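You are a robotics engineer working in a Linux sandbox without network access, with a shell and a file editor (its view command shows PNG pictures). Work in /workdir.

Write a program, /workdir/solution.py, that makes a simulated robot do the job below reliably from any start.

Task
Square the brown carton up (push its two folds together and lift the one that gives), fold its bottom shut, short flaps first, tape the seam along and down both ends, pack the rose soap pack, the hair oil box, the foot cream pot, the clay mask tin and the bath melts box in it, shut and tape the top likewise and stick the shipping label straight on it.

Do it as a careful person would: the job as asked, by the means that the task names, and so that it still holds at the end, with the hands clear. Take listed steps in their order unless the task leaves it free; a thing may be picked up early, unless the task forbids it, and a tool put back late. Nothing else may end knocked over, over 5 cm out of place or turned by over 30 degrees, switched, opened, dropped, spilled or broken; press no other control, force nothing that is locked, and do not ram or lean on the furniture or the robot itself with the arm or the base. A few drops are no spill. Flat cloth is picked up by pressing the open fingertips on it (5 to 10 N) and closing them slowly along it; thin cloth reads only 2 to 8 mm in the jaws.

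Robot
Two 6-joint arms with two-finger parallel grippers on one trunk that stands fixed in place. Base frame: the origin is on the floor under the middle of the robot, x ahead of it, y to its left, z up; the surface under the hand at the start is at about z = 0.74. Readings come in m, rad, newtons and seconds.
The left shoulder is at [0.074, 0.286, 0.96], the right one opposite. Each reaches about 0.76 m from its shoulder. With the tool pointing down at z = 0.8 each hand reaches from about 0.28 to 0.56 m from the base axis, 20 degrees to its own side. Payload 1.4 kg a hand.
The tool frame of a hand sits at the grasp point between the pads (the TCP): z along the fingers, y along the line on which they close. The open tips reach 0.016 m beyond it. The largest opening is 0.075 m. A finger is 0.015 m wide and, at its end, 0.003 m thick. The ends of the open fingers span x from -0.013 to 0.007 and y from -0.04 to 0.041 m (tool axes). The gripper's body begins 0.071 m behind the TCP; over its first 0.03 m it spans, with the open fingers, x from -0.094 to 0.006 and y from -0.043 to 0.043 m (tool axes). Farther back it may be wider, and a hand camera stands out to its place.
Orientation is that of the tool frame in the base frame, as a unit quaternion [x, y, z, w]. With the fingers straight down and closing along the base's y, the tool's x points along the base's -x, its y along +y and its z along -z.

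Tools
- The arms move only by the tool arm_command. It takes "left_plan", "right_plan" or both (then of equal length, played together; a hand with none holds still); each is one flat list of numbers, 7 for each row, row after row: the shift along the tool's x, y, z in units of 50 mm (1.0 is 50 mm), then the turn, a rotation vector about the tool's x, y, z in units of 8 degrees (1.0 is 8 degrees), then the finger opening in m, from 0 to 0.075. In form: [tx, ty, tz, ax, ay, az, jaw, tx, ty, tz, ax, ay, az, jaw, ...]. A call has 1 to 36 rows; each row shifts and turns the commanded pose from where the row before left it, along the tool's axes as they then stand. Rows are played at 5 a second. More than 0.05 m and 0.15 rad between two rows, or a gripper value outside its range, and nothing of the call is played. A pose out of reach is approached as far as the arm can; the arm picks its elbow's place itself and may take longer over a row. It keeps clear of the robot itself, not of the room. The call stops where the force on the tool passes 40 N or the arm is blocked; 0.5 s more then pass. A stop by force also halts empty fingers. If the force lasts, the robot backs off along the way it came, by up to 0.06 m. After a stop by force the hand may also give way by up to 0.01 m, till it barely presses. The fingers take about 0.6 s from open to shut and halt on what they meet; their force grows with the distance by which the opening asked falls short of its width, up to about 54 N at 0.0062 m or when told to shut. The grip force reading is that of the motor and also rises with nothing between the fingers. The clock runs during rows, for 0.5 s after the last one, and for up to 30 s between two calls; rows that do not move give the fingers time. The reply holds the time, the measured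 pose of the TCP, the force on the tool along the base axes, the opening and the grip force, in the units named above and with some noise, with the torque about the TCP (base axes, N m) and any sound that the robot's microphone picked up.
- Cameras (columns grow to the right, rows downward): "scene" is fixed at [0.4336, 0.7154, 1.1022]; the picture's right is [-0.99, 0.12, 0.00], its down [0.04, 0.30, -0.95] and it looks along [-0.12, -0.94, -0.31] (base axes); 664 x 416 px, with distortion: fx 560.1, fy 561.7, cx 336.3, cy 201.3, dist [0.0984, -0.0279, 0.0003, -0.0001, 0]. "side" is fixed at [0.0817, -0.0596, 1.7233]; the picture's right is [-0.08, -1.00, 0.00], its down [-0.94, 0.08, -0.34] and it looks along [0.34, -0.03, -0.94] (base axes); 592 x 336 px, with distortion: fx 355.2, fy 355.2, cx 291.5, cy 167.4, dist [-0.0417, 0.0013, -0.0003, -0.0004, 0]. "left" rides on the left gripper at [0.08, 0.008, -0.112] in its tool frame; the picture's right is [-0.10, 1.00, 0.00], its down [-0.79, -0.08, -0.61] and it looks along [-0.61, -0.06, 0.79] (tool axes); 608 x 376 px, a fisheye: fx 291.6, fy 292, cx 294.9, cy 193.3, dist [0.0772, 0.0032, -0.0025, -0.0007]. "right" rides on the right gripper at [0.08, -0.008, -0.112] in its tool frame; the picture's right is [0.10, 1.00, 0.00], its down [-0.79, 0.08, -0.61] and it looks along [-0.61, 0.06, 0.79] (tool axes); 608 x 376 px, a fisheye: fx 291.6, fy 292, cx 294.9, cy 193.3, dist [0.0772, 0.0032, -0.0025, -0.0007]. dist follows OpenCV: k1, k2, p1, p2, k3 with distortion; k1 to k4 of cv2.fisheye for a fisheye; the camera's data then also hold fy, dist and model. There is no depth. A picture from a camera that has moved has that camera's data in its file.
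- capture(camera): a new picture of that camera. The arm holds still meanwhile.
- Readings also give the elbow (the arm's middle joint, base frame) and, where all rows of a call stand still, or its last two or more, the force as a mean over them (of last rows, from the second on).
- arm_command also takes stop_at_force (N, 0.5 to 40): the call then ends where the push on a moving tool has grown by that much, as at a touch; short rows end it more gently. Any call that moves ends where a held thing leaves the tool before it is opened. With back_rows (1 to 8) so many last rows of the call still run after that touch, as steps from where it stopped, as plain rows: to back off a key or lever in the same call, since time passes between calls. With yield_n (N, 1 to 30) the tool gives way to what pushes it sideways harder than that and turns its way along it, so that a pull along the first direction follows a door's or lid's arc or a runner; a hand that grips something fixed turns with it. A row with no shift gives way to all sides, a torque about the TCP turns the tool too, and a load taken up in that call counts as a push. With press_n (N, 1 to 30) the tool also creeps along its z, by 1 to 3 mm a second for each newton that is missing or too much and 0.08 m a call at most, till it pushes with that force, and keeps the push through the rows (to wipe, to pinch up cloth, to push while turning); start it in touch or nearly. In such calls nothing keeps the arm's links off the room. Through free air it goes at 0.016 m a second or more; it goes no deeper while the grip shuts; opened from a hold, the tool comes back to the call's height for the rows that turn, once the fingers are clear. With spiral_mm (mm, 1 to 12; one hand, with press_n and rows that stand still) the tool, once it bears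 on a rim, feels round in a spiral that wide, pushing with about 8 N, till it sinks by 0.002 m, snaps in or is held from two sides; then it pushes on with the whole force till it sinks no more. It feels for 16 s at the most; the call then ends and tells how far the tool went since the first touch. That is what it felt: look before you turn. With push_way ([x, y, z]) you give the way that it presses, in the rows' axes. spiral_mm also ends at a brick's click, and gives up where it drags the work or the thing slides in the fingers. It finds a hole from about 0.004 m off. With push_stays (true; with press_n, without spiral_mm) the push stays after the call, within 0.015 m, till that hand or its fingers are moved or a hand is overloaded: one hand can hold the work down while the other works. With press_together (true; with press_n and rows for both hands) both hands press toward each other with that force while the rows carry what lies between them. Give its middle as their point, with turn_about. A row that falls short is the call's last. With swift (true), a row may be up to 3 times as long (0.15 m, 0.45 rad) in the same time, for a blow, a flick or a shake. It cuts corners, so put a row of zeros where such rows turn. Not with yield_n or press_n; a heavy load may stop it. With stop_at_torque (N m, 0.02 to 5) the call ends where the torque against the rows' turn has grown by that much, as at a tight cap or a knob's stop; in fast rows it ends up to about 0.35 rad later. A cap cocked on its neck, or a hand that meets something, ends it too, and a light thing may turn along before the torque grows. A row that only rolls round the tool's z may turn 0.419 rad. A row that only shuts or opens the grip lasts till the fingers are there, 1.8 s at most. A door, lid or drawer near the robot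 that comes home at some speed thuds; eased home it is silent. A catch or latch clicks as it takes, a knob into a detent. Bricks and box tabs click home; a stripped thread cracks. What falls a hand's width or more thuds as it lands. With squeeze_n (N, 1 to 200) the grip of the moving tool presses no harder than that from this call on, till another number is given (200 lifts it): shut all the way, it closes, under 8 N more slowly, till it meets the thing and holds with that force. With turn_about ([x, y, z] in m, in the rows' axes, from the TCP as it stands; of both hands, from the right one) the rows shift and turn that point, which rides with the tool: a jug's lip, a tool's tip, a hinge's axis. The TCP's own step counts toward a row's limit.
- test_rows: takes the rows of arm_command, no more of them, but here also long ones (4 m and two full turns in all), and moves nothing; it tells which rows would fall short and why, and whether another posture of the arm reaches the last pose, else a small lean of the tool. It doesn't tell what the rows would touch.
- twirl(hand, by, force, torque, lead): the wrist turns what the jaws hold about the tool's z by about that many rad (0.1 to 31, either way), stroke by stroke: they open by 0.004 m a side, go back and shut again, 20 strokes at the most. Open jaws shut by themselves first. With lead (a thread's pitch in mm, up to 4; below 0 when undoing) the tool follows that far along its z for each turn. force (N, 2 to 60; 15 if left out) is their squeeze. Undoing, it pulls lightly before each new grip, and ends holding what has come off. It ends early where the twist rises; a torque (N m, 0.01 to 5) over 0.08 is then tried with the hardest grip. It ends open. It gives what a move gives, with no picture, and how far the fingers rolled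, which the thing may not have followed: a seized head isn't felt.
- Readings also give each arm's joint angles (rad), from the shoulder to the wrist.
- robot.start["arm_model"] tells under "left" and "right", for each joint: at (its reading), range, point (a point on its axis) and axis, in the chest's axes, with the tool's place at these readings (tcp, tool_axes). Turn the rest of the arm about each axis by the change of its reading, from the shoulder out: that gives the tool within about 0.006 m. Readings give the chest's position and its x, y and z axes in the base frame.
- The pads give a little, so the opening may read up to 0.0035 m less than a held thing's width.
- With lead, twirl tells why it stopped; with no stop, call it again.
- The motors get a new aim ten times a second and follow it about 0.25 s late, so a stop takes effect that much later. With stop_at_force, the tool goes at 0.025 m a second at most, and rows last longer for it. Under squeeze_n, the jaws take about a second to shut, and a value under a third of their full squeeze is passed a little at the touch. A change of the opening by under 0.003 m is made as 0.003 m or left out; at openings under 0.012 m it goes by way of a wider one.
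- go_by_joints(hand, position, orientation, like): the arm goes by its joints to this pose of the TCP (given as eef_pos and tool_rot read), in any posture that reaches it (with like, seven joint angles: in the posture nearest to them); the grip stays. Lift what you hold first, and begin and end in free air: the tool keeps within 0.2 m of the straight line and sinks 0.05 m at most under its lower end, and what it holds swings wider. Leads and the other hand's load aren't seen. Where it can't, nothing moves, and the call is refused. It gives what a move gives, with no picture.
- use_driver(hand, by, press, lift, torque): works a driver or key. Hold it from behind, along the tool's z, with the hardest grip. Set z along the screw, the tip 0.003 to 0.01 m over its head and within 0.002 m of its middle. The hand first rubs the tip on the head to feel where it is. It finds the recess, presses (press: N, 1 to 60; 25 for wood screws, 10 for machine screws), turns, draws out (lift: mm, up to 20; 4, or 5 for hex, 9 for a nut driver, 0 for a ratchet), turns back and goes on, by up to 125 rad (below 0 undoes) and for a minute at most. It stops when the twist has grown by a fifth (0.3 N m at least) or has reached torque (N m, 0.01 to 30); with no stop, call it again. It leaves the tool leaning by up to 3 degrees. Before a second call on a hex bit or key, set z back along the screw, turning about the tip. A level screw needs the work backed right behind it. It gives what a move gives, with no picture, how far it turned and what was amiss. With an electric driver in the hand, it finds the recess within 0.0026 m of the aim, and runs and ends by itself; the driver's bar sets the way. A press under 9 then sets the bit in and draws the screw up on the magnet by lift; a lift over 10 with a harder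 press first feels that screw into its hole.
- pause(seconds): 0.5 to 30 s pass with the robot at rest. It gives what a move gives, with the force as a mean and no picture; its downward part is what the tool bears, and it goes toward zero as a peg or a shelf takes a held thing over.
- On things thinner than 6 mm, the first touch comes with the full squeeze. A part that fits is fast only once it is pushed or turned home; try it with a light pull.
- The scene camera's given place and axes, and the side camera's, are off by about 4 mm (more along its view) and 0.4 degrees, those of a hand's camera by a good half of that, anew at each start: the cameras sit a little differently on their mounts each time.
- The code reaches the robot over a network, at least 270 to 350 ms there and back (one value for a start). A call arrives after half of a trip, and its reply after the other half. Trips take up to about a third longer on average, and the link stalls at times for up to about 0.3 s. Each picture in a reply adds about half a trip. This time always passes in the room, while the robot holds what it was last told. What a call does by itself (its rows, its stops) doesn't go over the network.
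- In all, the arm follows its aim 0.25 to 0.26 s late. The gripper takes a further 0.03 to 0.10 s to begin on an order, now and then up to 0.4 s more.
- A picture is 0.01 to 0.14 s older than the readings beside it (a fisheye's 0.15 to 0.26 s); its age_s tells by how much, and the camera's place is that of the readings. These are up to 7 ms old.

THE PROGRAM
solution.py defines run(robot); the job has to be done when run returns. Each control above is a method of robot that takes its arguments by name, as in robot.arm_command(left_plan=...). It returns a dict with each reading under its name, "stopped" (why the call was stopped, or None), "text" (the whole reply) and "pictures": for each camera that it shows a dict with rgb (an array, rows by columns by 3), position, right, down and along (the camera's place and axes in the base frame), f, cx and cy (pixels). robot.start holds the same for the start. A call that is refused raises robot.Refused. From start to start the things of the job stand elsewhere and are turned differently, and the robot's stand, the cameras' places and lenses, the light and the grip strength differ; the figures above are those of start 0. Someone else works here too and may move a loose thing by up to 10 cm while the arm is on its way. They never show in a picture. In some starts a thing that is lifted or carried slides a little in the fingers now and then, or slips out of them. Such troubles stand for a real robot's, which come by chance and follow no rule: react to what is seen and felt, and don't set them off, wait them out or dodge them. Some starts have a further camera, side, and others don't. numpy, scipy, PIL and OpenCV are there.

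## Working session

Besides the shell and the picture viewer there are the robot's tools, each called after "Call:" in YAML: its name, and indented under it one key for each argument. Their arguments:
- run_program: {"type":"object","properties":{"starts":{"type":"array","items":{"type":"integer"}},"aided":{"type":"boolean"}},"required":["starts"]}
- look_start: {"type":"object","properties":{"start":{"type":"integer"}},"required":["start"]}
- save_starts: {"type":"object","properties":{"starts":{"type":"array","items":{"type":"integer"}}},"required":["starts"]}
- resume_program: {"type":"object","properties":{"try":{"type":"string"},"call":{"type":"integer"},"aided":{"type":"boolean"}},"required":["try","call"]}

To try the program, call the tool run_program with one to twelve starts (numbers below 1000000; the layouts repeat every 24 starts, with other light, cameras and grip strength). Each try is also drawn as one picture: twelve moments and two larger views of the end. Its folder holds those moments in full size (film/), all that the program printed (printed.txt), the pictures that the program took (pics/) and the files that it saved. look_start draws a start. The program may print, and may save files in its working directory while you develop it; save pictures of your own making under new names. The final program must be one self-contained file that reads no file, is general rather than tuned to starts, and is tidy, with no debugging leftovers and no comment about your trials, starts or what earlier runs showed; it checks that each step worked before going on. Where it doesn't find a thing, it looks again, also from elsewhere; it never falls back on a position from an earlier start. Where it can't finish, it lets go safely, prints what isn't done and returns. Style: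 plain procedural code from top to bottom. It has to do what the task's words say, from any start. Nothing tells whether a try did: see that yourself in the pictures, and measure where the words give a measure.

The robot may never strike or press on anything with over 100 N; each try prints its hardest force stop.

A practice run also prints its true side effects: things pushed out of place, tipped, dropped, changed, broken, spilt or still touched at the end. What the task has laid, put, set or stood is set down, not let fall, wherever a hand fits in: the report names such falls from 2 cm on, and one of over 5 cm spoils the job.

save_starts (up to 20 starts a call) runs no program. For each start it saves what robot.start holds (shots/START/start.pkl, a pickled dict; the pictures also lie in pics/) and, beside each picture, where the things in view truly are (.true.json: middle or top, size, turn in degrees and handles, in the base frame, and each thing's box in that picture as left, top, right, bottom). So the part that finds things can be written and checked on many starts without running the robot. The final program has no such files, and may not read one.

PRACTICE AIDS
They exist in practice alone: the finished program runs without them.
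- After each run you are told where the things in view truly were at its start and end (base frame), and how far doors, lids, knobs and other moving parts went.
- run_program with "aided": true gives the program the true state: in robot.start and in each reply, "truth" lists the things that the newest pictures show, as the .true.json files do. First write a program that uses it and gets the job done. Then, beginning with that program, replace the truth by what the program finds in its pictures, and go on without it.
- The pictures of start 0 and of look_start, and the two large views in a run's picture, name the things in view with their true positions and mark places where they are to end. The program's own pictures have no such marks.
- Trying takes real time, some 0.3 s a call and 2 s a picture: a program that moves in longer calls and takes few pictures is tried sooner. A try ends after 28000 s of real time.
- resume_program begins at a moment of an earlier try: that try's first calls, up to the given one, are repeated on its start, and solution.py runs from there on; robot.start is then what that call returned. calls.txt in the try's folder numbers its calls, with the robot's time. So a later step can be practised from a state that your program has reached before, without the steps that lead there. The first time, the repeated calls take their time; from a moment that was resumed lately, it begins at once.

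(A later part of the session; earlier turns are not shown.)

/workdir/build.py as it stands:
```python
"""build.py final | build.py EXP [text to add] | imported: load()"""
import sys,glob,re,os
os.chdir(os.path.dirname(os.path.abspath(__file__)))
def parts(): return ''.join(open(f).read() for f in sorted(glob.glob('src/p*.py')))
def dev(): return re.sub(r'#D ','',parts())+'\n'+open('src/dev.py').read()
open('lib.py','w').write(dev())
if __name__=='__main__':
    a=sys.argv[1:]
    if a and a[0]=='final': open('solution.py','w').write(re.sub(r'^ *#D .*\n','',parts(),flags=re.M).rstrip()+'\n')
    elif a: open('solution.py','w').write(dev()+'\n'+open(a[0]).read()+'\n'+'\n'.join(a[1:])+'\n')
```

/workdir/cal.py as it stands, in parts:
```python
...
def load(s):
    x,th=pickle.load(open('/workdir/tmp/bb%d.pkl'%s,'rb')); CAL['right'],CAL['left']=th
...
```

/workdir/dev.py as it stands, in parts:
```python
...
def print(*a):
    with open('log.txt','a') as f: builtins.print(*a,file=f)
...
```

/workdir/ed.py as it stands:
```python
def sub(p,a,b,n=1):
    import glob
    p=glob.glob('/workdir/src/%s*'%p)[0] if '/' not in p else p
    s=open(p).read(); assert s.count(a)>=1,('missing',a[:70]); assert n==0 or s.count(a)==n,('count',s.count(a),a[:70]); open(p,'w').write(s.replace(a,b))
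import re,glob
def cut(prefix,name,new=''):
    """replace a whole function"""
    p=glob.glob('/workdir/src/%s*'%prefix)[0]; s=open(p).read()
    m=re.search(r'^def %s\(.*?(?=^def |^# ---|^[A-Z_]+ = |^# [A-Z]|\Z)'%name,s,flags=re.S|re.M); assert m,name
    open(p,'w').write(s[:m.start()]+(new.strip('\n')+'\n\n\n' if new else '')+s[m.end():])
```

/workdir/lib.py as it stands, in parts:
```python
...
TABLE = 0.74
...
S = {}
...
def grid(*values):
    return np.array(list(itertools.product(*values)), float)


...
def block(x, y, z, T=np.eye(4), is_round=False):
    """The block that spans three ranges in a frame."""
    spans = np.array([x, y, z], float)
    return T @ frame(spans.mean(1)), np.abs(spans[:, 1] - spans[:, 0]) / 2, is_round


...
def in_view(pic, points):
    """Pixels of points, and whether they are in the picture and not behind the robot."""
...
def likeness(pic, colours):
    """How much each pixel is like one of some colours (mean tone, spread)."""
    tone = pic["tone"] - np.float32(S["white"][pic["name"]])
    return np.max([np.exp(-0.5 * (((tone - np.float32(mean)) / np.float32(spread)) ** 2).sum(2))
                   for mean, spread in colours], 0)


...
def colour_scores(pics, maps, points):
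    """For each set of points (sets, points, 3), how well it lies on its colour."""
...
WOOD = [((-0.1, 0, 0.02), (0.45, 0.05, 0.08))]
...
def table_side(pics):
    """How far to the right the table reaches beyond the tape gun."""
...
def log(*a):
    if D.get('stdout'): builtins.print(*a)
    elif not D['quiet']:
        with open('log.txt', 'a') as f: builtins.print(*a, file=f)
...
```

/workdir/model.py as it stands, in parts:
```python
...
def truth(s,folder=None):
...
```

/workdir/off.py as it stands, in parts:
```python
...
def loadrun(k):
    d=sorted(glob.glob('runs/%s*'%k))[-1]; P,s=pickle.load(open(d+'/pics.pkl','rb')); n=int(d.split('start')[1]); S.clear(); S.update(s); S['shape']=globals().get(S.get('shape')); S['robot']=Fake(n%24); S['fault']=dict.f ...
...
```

View /workdir/tmp/a.png

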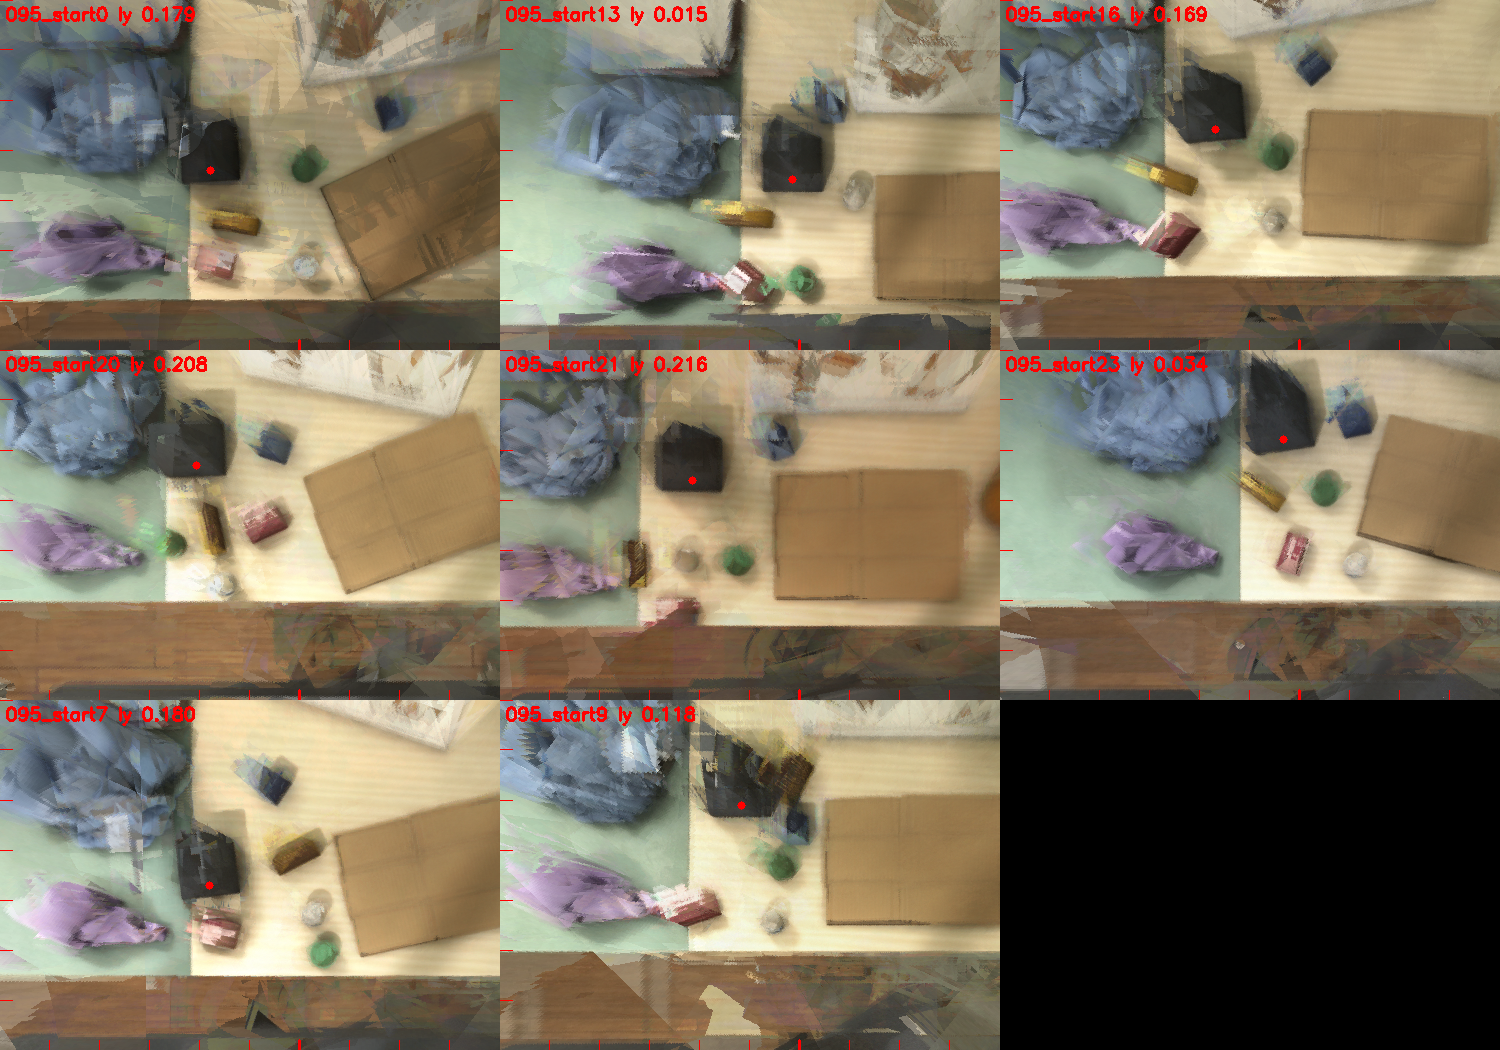

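```bash
cd /workdir; cat dry.py; cat tmp/fake.py 2>/dev/null || cat fake.py; ls tmp/prep* | tr '\n' ' '; python3 -c "
import json,glob
d=json.load(open(glob.glob('shots/13/pics/*scene.true.json')[0])); 
for t in (d if isinstance(d,list) else d['things']): print({k:t[k] for k in t if k!='box'})
"
```

```text
"""dry.py [layouts]: the whole job with an ideal robot and no vision; prints the tight spots"""
import sys; sys.path.insert(0,'/workdir')
from off import *
import traceback, multiprocessing as mp
KNOWN={0:(.553,-.526,19),3:(.557,-.452,16),17:(.488,-.661,9),20:(.634,-.525,1),22:(.682,-.607,20)}
OFF={0:(.196,-.66),17:(.144,-.76),20:(.292,-.61),22:(.292,-.76),23:(.292,-.76)}
W={}
def where():
    f=sys._getframe(2); names=[]
    while f: names.append(f.f_code.co_name); f=f.f_back
    names=[n for n in names if n not in('f','play','move','go','slide','settle','feel','travel','grip','both','bend','roll','roll_on_wall','approach','park','<listcomp>','arm_command')]
    return names[0]
class Ideal(Fake):
    def arm_command(s,**kw):
        plans={h:np.reshape(kw[h+'_plan'],(-1,7)) for h in HANDS if h+'_plan' in kw}; n=len(next(iter(plans.values()))); fn=where(); Q={}
        for h in HANDS:
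            T=frame(s.r[h+'_eef_pos'],Rotation.from_quat(s.r[h+'_tool_rot']).as_matrix()); Ts=[]
            for k in range(n):
                if h in plans: T=T@nudge(np.r_[plans[h][k,:3]*0.05,plans[h][k,3:6]*8])
                Ts.append(T)
            Q[h]=solve_arm(h,np.array(Ts))
        B={h:arm_balls(h,Q[h][0],with_load=False) for h in HANDS}
        def put_(kind,v,limit):
            if v<limit: W[fn,kind]=min(W.get((fn,kind),9),v)
        put_('arms',min(ball_gap(B['left'][k],B['right'][k]) for k in range(n)),0.025)
        for h in plans:
            put_(h[0]+'spare',Q[h][1].min(),0.011); put_(h[0]+'frame',block_gap(B[h],ROBOT_FRAME).min(),0.0); put_(h[0]+'room',block_gap(B[h],S['room']).min(),0.0)
            L=arm_balls(h,Q[h][0]); put_(h[0]+'table',(L[...,2]-L[...,3]).min()-TABLE,-0.03)
            for name,bl in S['things'].items():
                if name!='carton' and not (name=='gun' and 'gun' in fn) and not (name in GOODS and fn.endswith('_good') and np.linalg.norm(S['places'][name][:2]-pose(h)[:2,3])<0.13 and name==W.get('good')) and not(name=='label' and 'label' in fn): put_(h[0]+':'+name.split()[-2 if name in GOODS else 0],block_gap(L,bl).min(),0.002)
        r=Fake.arm_command(s,**kw); r['text']=''
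        for h in HANDS: r[h+'_force']=[0,0,20]
        if fn=='grip_gun' and S['jaw']['right']==0: r['right_width']=0.0217
        elif fn in('grip_long_flap','grip_short_flap','stand_up'):
            for h in plans:
                if S['jaw'][h]==0: r[h+'_width']=0.003
        elif fn=='take_good':
            for h in plans:
                if S['jaw'][h]==0: r[h+'_width']=GOODS[W['good']][0][1]
        elif S['load'] and S['jaw'][S['load'][1]]==0: r[S['load'][1]+'_width']=0.0217 if S['load'][0]=='gun' else GOODS[S['load'][0]][0][1]
        if fn in('lay_tape','tape_right_wall','roll_on_lid','tape_left_wall'): r['text']='heard: rip'
        if fn=='cut_tape' and W.setdefault('cuts',0)%4==3: r['text']='heard: snap'
        if fn=='cut_tape': W['cuts']+=1
        return r
def one(n):
    W.clear(); W['n']=n; D['stdout']=0; D['quiet']=1; D['n']=0
    T=model.truth(n); c=T['brown carton']; x,y=c['centre'][:2]
    cl=T.get('purple face cloth'); edge,side=OFF.get(n) or ((cl['centre'][0]-0.108,cl['centre'][1]-1.045) if cl else (round((x-0.025)/0.05)*0.05+0.025-0.18,round((y+0.005)/0.05)*0.05-0.51))
    def survey_():
        S['edge']=edge; S['room']=[block((-0.5,1.2),(-1.2,side-0.015),(0,1.05))]
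        for k in GOODS: remember(k,np.r_[T[k]['centre'][:2],T[k]['yaw']])
        l=T['shipping label']; remember('label',np.r_[l['centre'][:2],wrap(l['yaw']+(90 if l['size'][0]<l['size'][1] else 0),180)])
        remember('gun',np.array(KNOWN.get(n,(edge+0.36,side+0.108,11)))); remember('card',np.array([max(edge+0.45,T['bath melts box']['centre'][0]+0.07),y-0.03,0])); S['lower']=(0,)*4; expect(flat_carton,x,y,c['yaw'])
        for h in HANDS: park(h)
    def see_carton_(*hands,scan=()):
        v=S['places']['carton'].copy(); fn=where()
        if scan and scan[0][0]==3: v[3]=18 if v[3]<30 else 90
        for k,ch in scan:
            if k>3 and len(ch)>3: v[k]={'bend_short_flap':27,'crease_short_flaps':68,'fold_long_flaps':50,'tape_seam':90,'hold_seam':90}.get(sys._getframe(2).f_code.co_name,v[k])
        expect(S['shape'],*v); return False
    def see_thing_(name,*hands): W['good']=name; return False
    def fell(name): W['good']=name; return False
    shows=iter([False,True]*3)
    nothing=lambda *a,**k: None
    lib.__dict__.update(see_carton=see_carton_,see_thing=see_thing_,see_gun_in_hand=lambda:True,label_shows=lambda *a:next(shows),snap=nothing,snaps=nothing,tru=lambda *a:{},mark=nothing,gun_truth=nothing,wall_truth=nothing,inspect_ends=nothing,good_truth=nothing,label_truth=nothing,fell_in=fell)
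    if hasattr(lib,'DRY'): lib.DRY()
    begin(Ideal(n)); out=''
    try:
        survey_()
        for k,(words,step,*what) in enumerate(JOB[1:]): step(*what)
    except Failed as e: out='FAILED at %s: %s [%s]'%(words,e,' '.join(f.name for f in traceback.extract_tb(e.__traceback__)[1:]))
    except Exception: out=traceback.format_exc()[-700:]
    by={}
    for key,v in W.items():
        if isinstance(key,tuple): by.setdefault(key[0],[]).append('%s%d'%(key[1],round(v*1000)))
    return '%d t=%d %s | '%(n,S['reading']['t'],out)+'; '.join('%s %s'%(k,' '.join(v)) for k,v in by.items())
if __name__=='__main__':
    with mp.Pool(2) as p:
        for line in p.imap(one,[int(a) for a in sys.argv[1:]] or range(24)): print(line,flush=True)
import numpy as np, pickle
from scipy.spatial.transform import Rotation
class Fake:
    class Refused(Exception): pass
    def __init__(s,n):
        s.start=pickle.load(open('/workdir/shots/%d/start.pkl'%n,'rb')); s.r=dict(s.start); s.r.update(stopped=None,text=''); s.rows=0
    def arm_command(s,**kw):
        s.r=dict(s.r)
        for h in('left','right'):
            if h+'_plan' in kw:
                p=np.array(s.r[h+'_eef_pos']); R=Rotation.from_quat(s.r[h+'_tool_rot']); P=np.reshape(kw[h+'_plan'],(-1,7))
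                for row in P:
                    assert np.linalg.norm(row[:3])<=1 and np.linalg.norm(row[3:6])*8<=8.59,row
                    p=p+R.apply(row[:3]*0.05); R=R*Rotation.from_rotvec(row[3:6]*8,degrees=True)
                s.r[h+'_eef_pos']=p; s.r[h+'_tool_rot']=R.as_quat(); s.r[h+'_width']=row[6]
        s.r['t']+=len(P)*0.2+0.9; return s.r
    def pause(s,seconds): return s.r
    def capture(s,camera): return s.start
    def go_by_joints(s,**kw): return s.r
tmp/prep.py tmp/prep0.pkl tmp/prep17.pkl tmp/prep20.pkl tmp/prep23.pkl tmp/prep3.pkl tmp/prep6.pkl {'name': 'brown carton', 'centre': [0.325, -0.255, 0.742], 'size': [0.21, 0.096, 0.004], 'yaw': -90.0, 'tilt': 0, 'foot_top_z': [0.74, 0.743]}
{'name': 'rose soap pack', 'centre': [0.238, 0.093, 0.754], 'size': [0.078, 0.05, 0.028], 'yaw': -129.0, 'tilt': 0, 'foot_top_z': [0.74, 0.768]}
{'name': 'brown carton inside', 'top': [0.283, -0.255, 0.818], 'size': [0.198, 0.138], 'yaw': -90.0}
{'name': 'hair oil box', 'centre': [0.363, 0.101, 0.757], 'size': [0.092, 0.034, 0.034], 'yaw': -93.0, 'tilt': 0, 'foot_top_z': [0.74, 0.774]}
{'name': 'foot cream pot', 'centre': [0.404, -0.108, 0.759], 'size': [0.05, 0.05, 0.038], 'yaw': 154.0, 'tilt': 0, 'foot_top_z': [0.74, 0.778]}
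{'name': 'clay mask tin', 'centre': [0.241, -0.004, 0.754], 'size': [0.054, 0.054, 0.028], 'yaw': 39.0, 'tilt': 0, 'foot_top_z': [0.74, 0.768]}
{'name': 'bath melts box', 'centre': [0.582, -0.062, 0.758], 'size': [0.056, 0.046, 0.036], 'yaw': -176.0, 'tilt': 0, 'foot_top_z': [0.74, 0.776]}
{'name': 'shipping label', 'centre': [0.44, 0.015, 0.815], 'size': [0.076, 0.114, 0.0], 'yaw': -90.0, 'tilt': 0, 'foot_top_z': [0.814, 0.816]}
{'name': 'brown carton left wall', 'centre': [0.325, -0.225, 0.748], 'moves': 'turns', 'axis': [-1.0, 0.0, 0.0], 'pivot': [0.325, -0.3, 0.749], 'now': 2.0, 'shut_open': [90.0, 0.0]}
{'name': 'purple face cloth', 'centre': [0.252, 0.284, 0.768], 'corners': [[0.21, 0.345, 0.762], [0.218, 0.17, 0.743], [0.275, 0.198, 0.765], [0.275, 0.397, 0.743]], 'top_z': 0.818, 'own_corners': [[0.275, 0.397, 0.743], [0.311, 0.28, 0.745], [0.218, 0.17, 0.743], [0.316, 0.302, 0.786]], 'lies_open': 0.21}
{'name': 'brown carton left bottom flap', 'centre': [0.243, -0.225, 0.748], 'handles': [[0.213, -0.249, 0.749]], 'moves': 'turns', 'axis': [0.0, -1.0, 0.03], 'pivot': [0.281, -0.225, 0.748], 'now': 0.0, 'shut_open': [90.0, 0.0]}
{'name': 'brown carton front bottom flap', 'centre': [0.239, -0.255, 0.742], 'handles': [[0.209, -0.221, 0.742]], 'moves': 'turns', 'axis': [0.0, 1.0, 0.0], 'pivot': [0.277, -0.255, 0.742], 'now': 0.0, 'shut_open': [90.0, 0.0]}
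{'name': 'brown carton left top flap', 'centre': [0.407, -0.225, 0.748], 'handles': [[0.437, -0.225, 0.748]], 'moves': 'turns', 'axis': [0.0, 1.0, -0.03], 'pivot': [0.369, -0.225, 0.748], 'now': 0.0, 'shut_open': [90.0, 0.0]}
{'name': 'brown carton front top flap', 'centre': [0.411, -0.255, 0.742], 'handles': [[0.441, -0.255, 0.742]], 'moves': 'turns', 'axis': [0.0, -1.0, 0.0], 'pivot': [0.373, -0.255, 0.742], 'now': 0.0, 'shut_open': [90.0, 0.0]}
{'name': 'brown carton back wall', 'centre': [0.325, -0.405, 0.751], 'moves': 'turns', 'axis': [-1.0, 0.0, 0.0], 'pivot': [0.325, -0.51, 0.749], 'now': 178.0, 'shut_open': [90.0, 0.0]}
{'name': 'brown carton back bottom flap', 'centre': [0.239, -0.405, 0.751], 'handles': [[0.209, -0.439, 0.751]], 'moves': 'turns', 'axis': [0.0, -1.0, 0.0], 'pivot': [0.277, -0.405, 0.751], 'now': 0.0, 'shut_open': [90.0, 0.0]}
```

```bash
cd /workdir; cat > tmp/e1.py <<'E'
from ed import sub,cut
cut('p6_','table_side','''def table_side(pics, xs, ys):
    """At which of some ys, which run outward, the table ends."""
    lines = grid(ys, xs, [TABLE])[:, [1, 0, 2]].reshape(len(ys), -1, 3)
    wood = colour_scores(pics, [likeness(pic, WOOD) for pic in pics], lines)
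    beyond = np.maximum.accumulate(wood[::-1])[::-1]
    return ys[np.argmax(wood[:-4] - beyond[4:]) + 2]
''')
sub('p7_','''    S["room"] = [block((-0.5, 1.2), (-1.2, table_side(pics) - 0.015), (0, 1.05))]
''','''    x, y, _ = S["places"]["gun"]
    side = table_side(pics, x + np.arange(-0.2, 0.3, 0.02), y - np.arange(0, 0.24, 0.004))
    S["room"] = [block((-0.5, 1.2), (-1.2, side - 0.015), (0, 1.05))]
    S["left side"] = table_side(pics, edge + np.arange(0.02, 0.3, 0.01), np.arange(0.04, 0.45, 0.004))
    #D log("table", np.round([edge, side, S["left side"]], 3))
''')
sub('p9f','''np.arange(-0.3, 0.23, 0.025))''','''np.arange(min(0.23, S["left side"] - 0.035), -0.3, -0.025))''')
sub('p9f','''        places = here + ways[free & (here[0] + ways[:, 0] > S["edge"] + 0.05)]
''','''        places = here + ways
        places = places[free & (places[:, 0] > S["edge"] + 0.05) & (places[:, 1] < S["left side"] - 0.02)]
''')
E
cp tmp/e1.py e1.py; python3 e1.py; python3 build.py
cat > o1.py <<'E'
from off import *
for k in ['095_start0','095_start13','095_start16','095_start20','095_start21','095_start23','095_start7','095_start9','089_start3','089_start6','086_start4']:
    pics,n=loadrun(k); pics=pics[:26]; edge=S['edge']; x,y,_=S['places']['gun']
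    cl=model.truth(n).get('purple face cloth')
    print(k,round(edge,3),table_side(pics, x + np.arange(-0.2, 0.3, 0.02), y - np.arange(0, 0.24, 0.004)).round(3),(S['room'][0][0][1,3]+S['room'][0][1][1]+0.015).round(3),table_side(pics, edge + np.arange(0.02, 0.3, 0.01), np.arange(0.04, 0.45, 0.004)).round(3),cl and cl['centre'])
E
python3 o1.py
```

```text
095_start0 0.2 -0.658 -0.658 0.22 None
095_start13 0.148 -0.762 -0.761 0.12 [0.252, 0.284, 0.768]
095_start16 0.248 -0.605 -0.604 0.268 [0.352, 0.435, 0.768]
095_start20 0.292 -0.611 -0.609 0.144 [0.402, 0.435, 0.768]
095_start21 0.248 -0.559 -0.558 0.32 [0.352, 0.485, 0.768]
095_start23 0.292 -0.757 -0.757 0.12 [0.402, 0.284, 0.768]
095_start7 0.244 -0.661 -0.66 0.12 [0.352, 0.385, 0.768]
095_start9 0.292 -0.654 -0.657 0.22 [0.402, 0.384, 0.768]
089_start3 0.2 -0.608 -0.608 0.272 [0.302, 0.435, 0.768]
089_start6 0.344 -0.657 -0.657 0.22 [0.452, 0.385, 0.768]
086_start4 0.248 -0.756 -0.756 0.12 [0.352, 0.284, 0.768]
```

```bash
cd /workdir; cat > o1.py <<'E'
from off import *
import matplotlib; matplotlib.use('Agg')
E
cat > o1.py <<'E'
from off import *
for k in ['095_start0','095_start13','095_start20','095_start21','095_start7']:
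    pics,n=loadrun(k); pics=pics[:26]; edge=S['edge']; xs=edge + np.arange(0.02, 0.3, 0.01); ys=np.arange(0.04, 0.45, 0.012)
    lines = grid(ys, xs, [TABLE])[:, [1, 0, 2]].reshape(len(ys), -1, 3)
    print(k,(100*colour_scores(pics, [likeness(pic, WOOD) for pic in pics], lines)).astype(int))
    pt=np.array([[edge+0.03,{0:.218,13:.118,20:.268,21:.32,7:.218}[n]+0.04,TABLE]])
    t=[ (p['tone'][in_view(p,pt)[0]]-S['white'][p['name']])[0] for p in pics if in_view(p,pt)[1][0]]; print(np.median(t,0),np.std(t,0))
E
python3 o1.py
```

```text
095_start0 [64 62 63 62 49 47 41 32 23 20 20 23 29 33 36 28  0  0  0  0  0  0  0  0  0  0  0  0  0  0  0  0  0  0  0]
[-0.247 -0.207 -0.082] [0.043 0.153 0.043]
095_start13 [40 34 26 31 30 31 27  2  1  1  0  1  0  0  0  0  0  0  0  0  0  0  0  0  0  0  0  0  0  0  0  0  0  0  0]
[-0.186 -0.189 -0.105] [0.24  0.124 0.035]
095_start20 [41 38 40 40 39 43 53 63 60 40 25 20 18 21 26 31 24 18 17  6  1  0  0  0  0  0  0  0  0  0  0  0  0  0  0]
[-0.026 -0.201 -0.095] [0.063 0.044 0.025]
095_start21 [ 7 35 67 67 68 63 57 54 54 56 52 54 57 58 51 44 41 36 33 23 26 34 39 24  5  2  2  1  1  2  1  2  3  0  0]
[-0.059 -0.214 -0.112] [0.11  0.057 0.035]
095_start7 [26 31 38 48 58 59 50 27 16 12 10 10 10 11 12  3  0  0  0  0  0  0  0  0  0  0  0  0  0  0  0  0  0  0  0]
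[-0.095 -0.201 -0.098] [0.105 0.006 0.005]
```

```bash
cd /workdir; cat > e1.py <<'E'
from ed import sub,cut
sub('p6_','''    beyond = np.maximum.accumulate(wood[::-1])[::-1]
    return ys[np.argmax(wood[:-4] - beyond[4:]) + 2]''','''    beyond = np.maximum.accumulate(wood[::-1])[::-1]
    return ys[np.argmax((wood[:-4] + 0.04) / (beyond[4:] + 0.04)) + 2]''')
E
python3 e1.py; python3 build.py
cat > o1.py <<'E'
from off import *
for k in ['095_start0','095_start13','095_start16','095_start20','095_start21','095_start23','095_start7','095_start9','089_start3','089_start6','086_start4']:
    pics,n=loadrun(k); pics=pics[:26]; edge=S['edge']; x,y,_=S['places']['gun']
    cl=model.truth(n).get('purple face cloth')
    print(k,round(edge,3),table_side(pics, x + np.arange(-0.2, 0.3, 0.02), y - np.arange(0, 0.24, 0.004)).round(3),(S['room'][0][0][1,3]+S['room'][0][1][1]+0.015).round(3),table_side(pics, edge + np.arange(0.02, 0.3, 0.01), np.arange(0.04, 0.45, 0.004)).round(3),cl and cl['centre'])
E
python3 o1.py
```

```text
095_start0 0.2 -0.662 -0.658 0.22 None
095_start13 0.148 -0.762 -0.761 0.12 [0.252, 0.284, 0.768]
095_start16 0.248 -0.605 -0.604 0.272 [0.352, 0.435, 0.768]
095_start20 0.292 -0.611 -0.609 0.268 [0.402, 0.435, 0.768]
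095_start21 0.248 -0.563 -0.558 0.324 [0.352, 0.485, 0.768]
095_start23 0.292 -0.757 -0.757 0.12 [0.402, 0.284, 0.768]
095_start7 0.244 -0.661 -0.66 0.216 [0.352, 0.385, 0.768]
095_start9 0.292 -0.658 -0.657 0.22 [0.402, 0.384, 0.768]
089_start3 0.2 -0.608 -0.608 0.272 [0.302, 0.435, 0.768]
089_start6 0.344 -0.661 -0.657 0.224 [0.452, 0.385, 0.768]
086_start4 0.248 -0.756 -0.756 0.12 [0.352, 0.284, 0.768]
```

```bash
cd /workdir; cat src/dev.py | sed -n 1,85p | cut -c1-260; for d in runs/095_start*; do echo $d; grep -h -i "stop" $d/log.txt 2>/dev/null | grep -v "left the tool" | cut -c1-200 | head -12; done; ls runs/095_start0
```

```text
# ---- development aids
import builtins, pickle, os, time, json
np.set_printoptions(precision=3, suppress=True, linewidth=200)
D = dict(n=0, pics=[], truth={}, quiet=False)
def log(*a):
    if D.get('stdout'): builtins.print(*a)
    elif not D['quiet']:
        with open('log.txt', 'a') as f: builtins.print(*a, file=f)
def show(tag=''):
    log('[%d] %s t=%.0f' % (D['n'], tag, S['reading']['t']), *['| %s %d %d %d F %d %d %d w%.1f' % (h[0], *np.round(pose(h)[:3, 3] * 1000), *np.round(force(h)), width(h) * 1000) for h in HANDS])
def keep_pic(pic):
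    pic['n'] = D['n']; pic['truth'] = dict(D['truth']); pic['tag'] = '%d %s' % (D['n'], pic['name'])
    D['pics'].append({k: v for k, v in pic.items() if k not in ('tone', 'free')})
def keep_move(paths, done):
    for h, p in paths.items(): D.setdefault('moves', []).append((D['n'], h, np.array(p[:done + 35]), S['trim'][h].copy(), joints(h), S['weight'][h], D.get('want')))
def check_path(hand, q, room):
    if room.min() < 0: log('   UNREACHABLE', hand, np.round(np.degrees(q[room.argmin()])), '%.2f' % room.min())
    g = ball_gap(arm_balls(hand, q[-1:]), arm_balls(OTHER[hand], joints_for(OTHER[hand], S['aim'][OTHER[hand]])[0])).min()
    if g < 0.005: log('   CLOSE arms %.3f' % g)
class Proxy:
    def __init__(s, r): s.r = r; s.start = r.start; s.Refused = r.Refused; s.take(r.start)
    def take(s, r):
        if 'truth' in r:
            if D.get('tn') != D['n'] - 1: D['truth'] = {}
            D['truth'] = {**D['truth'], **{t['name']: t for t in r['truth']}}; D['tn'] = D['n']; D.setdefault('seen', {}).update(D['truth'])
    def __getattr__(s, name):
        def f(**kw):
            r = getattr(s.r, name)(**kw); D['n'] += 1
            if name == 'capture': s.take(r)
            if r.get('stopped'): log('   [%d] STOPPED' % D['n'], 'touch' if 'as was asked' in r['stopped'] else r['stopped'][:100])
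            h = [l[:260] for l in r.get('text', '').splitlines() if name != 'capture' and not l.startswith(('t:', 'left_', 'right_', 'chest', 'stops so', 'stopped')) and 'joints allow' not in l and not l.startswith('hardest press') and not l.startswith('heard:
            if h: log('   [%d]' % D['n'], *h)
            return r
        return f
def save_pics():
    pickle.dump((D['pics'], plain()), open('pics.pkl', 'wb')); pickle.dump(D.get('moves'), open('moves.pkl', 'wb'))
def mark(name, words=''):
    if words: D['k'] = int(name) + 1
    elif 'k' in D: name += str(D['k'])
    log('== %s at call %d t=%.0f %s' % (name, D['n'], S['reading']['t'], words))
    pickle.dump((plain(), {k: v for k, v in D.items() if k not in ('pics', 'moves')}), open('mark_%s.pkl' % name, 'wb'))
def restore(robot, folder, name):
    s, d = pickle.load(open('%s/mark_%s.pkl' % (folder, name), 'rb')); S.clear(); S.update(s); D.update(d); S['robot'] = Proxy(robot); S.setdefault('load', None); S.setdefault('room', []); S.setdefault('weight', dict.fromkeys(HANDS, (0 * Z, Z))); S['shape'] = 
def start_no():
    return int(os.getcwd().split('start')[-1].split('_')[0])
def shear_now(T):
    for k in('right','left','back'):
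        if 'brown carton %s wall'%k in T: a=T['brown carton %s wall'%k]['now']; return 180-a if k=='back' else a
    return 0
def compare(v):
    T=D['truth']; c=T.get('brown carton'); out=''
    if c:
        p=np.array(c['centre'])
        if S['shape'] is standing: p=p+(0.07675*turn(Z,c['yaw']+shear_now(T))[:,0] if not S['lower'][0] else -0.07675*turn(Z,v[2]+180-shear_now(T))[:,0])
        out='err %d %d yaw %.1f' % (*np.round((v[:2]-p[:2])*1000), wrap(v[2]-c['yaw'],180))
    return out+' sh %d'%shear_now(T)+angles(T)
def angles(T):
    return ''.join(' %s%s=%d'%(k[13],k[13:].split()[1][0].upper(),t['now']) for k,t in sorted(T.items()) if 'flap' in k and abs(t['now'])>2 and abs(t['now']-90)>1.5)
def tru(cam='scene'):
    S['robot'].capture(camera=cam); T=D['truth']; c=T.get('brown carton',{})
    log('     true',c.get('centre'),c.get('yaw'),'tilt',c.get('tilt'),'sh %d'%shear_now(T)+angles(T))
    return T
def plain(): return {k: getattr(v, '__name__', v) for k, v in S.items() if k != 'robot'}
def compare_thing(name,v):
    t=D['truth'].get({'gun':'teal tape gun','label':'shipping label'}.get(name,name))
    return 'err %d %d yaw %.1f'%(*np.round((v[:2]-t['centre'][:2])*1000),wrap(v[2]-t['yaw'],90)) if t else ''
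def gun_truth():
    T=tru(); g=T.get('teal tape gun'); G=pose('right')@inverse(S['gun grip'])
    log('     true stz',*np.round(1000*roller_place()).astype(int))
def inspect_ends():
    with contextlib.suppress(Failed): inspect_ends2()
def inspect_ends2():
    u,v=axes(); z=hinge_height()-0.02
    travel('left',frame(at(-0.15,0,z+0.07),pointing(0.8*u-0.6*Z,-u)),0.075,exact=False); snap('left'); park('left')
    def view(a,b,c): return [frame(at(0.11+a,-b,z+0.06),pointing(-c*u+0.5*v-0.75*Z,u-v))]
    travel('right',view(*choose('right',view,grid([0.06,0.03,0],[0.03,0.08],[0.4,0.2,0]))[0])[0],0.075,exact=False); snap('right'); park('right')
def good_truth(name):
    t=D['truth'].get(name)
    return t and (np.round(1000*apply(inverse(flat(*S['places']['carton'][:3],TABLE)),t['centre'])),round(wrap(t['yaw']-S['places']['carton'][2],180)),t.get('tilt'))

def label_truth():
    t=D['truth'].get('shipping label'); log('     label',t and {k:v for k,v in t.items() if k not in('name','box')})
def wall_truth():
    S['robot'].capture(camera='scene'); T=D['truth']; C=inverse(flat(*S['places']['carton'][:3]))
    log('     true', *[(k[13:18], *[int(x) for x in np.round(1000*apply(C,T[k]['centre']))[:2]]) for k in ('brown carton left wall','brown carton right wall','brown carton back wall','brown carton') if k in T][:2], angles(T))
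runs/095_start0
choose left stop_poses [15.    0.04 34.  ] ease 0.018
   [70] STOPPED touch
choose left stop_poses [15.    0.04 32.  ] ease 0.013
   [96] STOPPED touch
runs/095_start13
   [77] STOPPED touch
   [78] STOPPED touch
   [96] STOPPED touch
choose left stop_poses [15.    0.02 30.  ] ease 0.016
   [108] STOPPED touch
choose left stop_poses [ 0.   -0.02 32.  ] ease 0.015
   [133] STOPPED touch
   [506] STOPPED touch
   [532] STOPPED touch
   [558] STOPPED touch
   [586] STOPPED touch
   [613] STOPPED touch
runs/095_start16
choose left stop_poses [15.    -0.045 34.   ] ease 0.016
   [67] STOPPED touch
choose left stop_poses [30.   -0.02 36.  ] ease 0.014
   [91] STOPPED touch
   [470] STOPPED touch
   [494] STOPPED touch
   [510] STOPPED touch
   [583] STOPPED touch
   [644] STOPPED touch
runs/095_start20
choose left stop_poses [15.   -0.02 34.  ] ease 0.029
   [80] STOPPED touch
choose left stop_poses [15.   -0.02 36.  ] ease 0.029
   [106] STOPPED touch
runs/095_start21
choose left stop_poses [15.   -0.02 34.  ] ease 0.012
   [67] STOPPED touch
choose left stop_poses [30.    0.02 32.  ] ease 0.019
   [93] STOPPED touch
   [482] STOPPED touch
   [503] STOPPED touch
   [530] STOPPED touch
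   [558] STOPPED touch
   [587] STOPPED touch
   [606] STOPPED touch
   [818] STOPPED stopped in row 4 (right hand): the force on the tool passed its limit at 44 N (the readings are from
   [820] STOPPED stopped in row 19 (right hand): the force on the tool passed its limit at 44 N (the readings are fro
runs/095_start23
   [71] STOPPED touch
choose left stop_poses [30.   -0.02 34.  ] ease 0.014
choose left stop_poses [30.   -0.02 32.  ] ease 0.013
   [108] STOPPED touch
   [223] STOPPED stopped in row 2 (right hand): the force on the tool passed its limit at 50 N (the readings are from
   [225] STOPPED stopped in row 4 (right hand): the force on the tool passed its limit at 47 N (the readings are from
runs/095_start7
choose left stop_poses [15.    0.02 30.  ] ease 0.014
   [80] STOPPED touch
choose left stop_poses [15.    0.02 36.  ] ease 0.013
   [105] STOPPED touch
   [481] STOPPED touch
   [508] STOPPED touch
   [590] STOPPED touch
   [591] STOPPED touch
runs/095_start9
choose left stop_poses [15.   -0.02 34.  ] ease 0.018
   [79] STOPPED touch
choose left stop_poses [15.   -0.02 32.  ] ease 0.013
   [109] STOPPED touch
calls.txt
film
film.png
log.txt
mark_0.pkl
mark_1.pkl
mark_2.pkl
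mark_3.pkl
mark_4.pkl
mark_crack2.pkl
mark_ready5.pkl
pics
pics.pkl
printed.txt
solution.py
```

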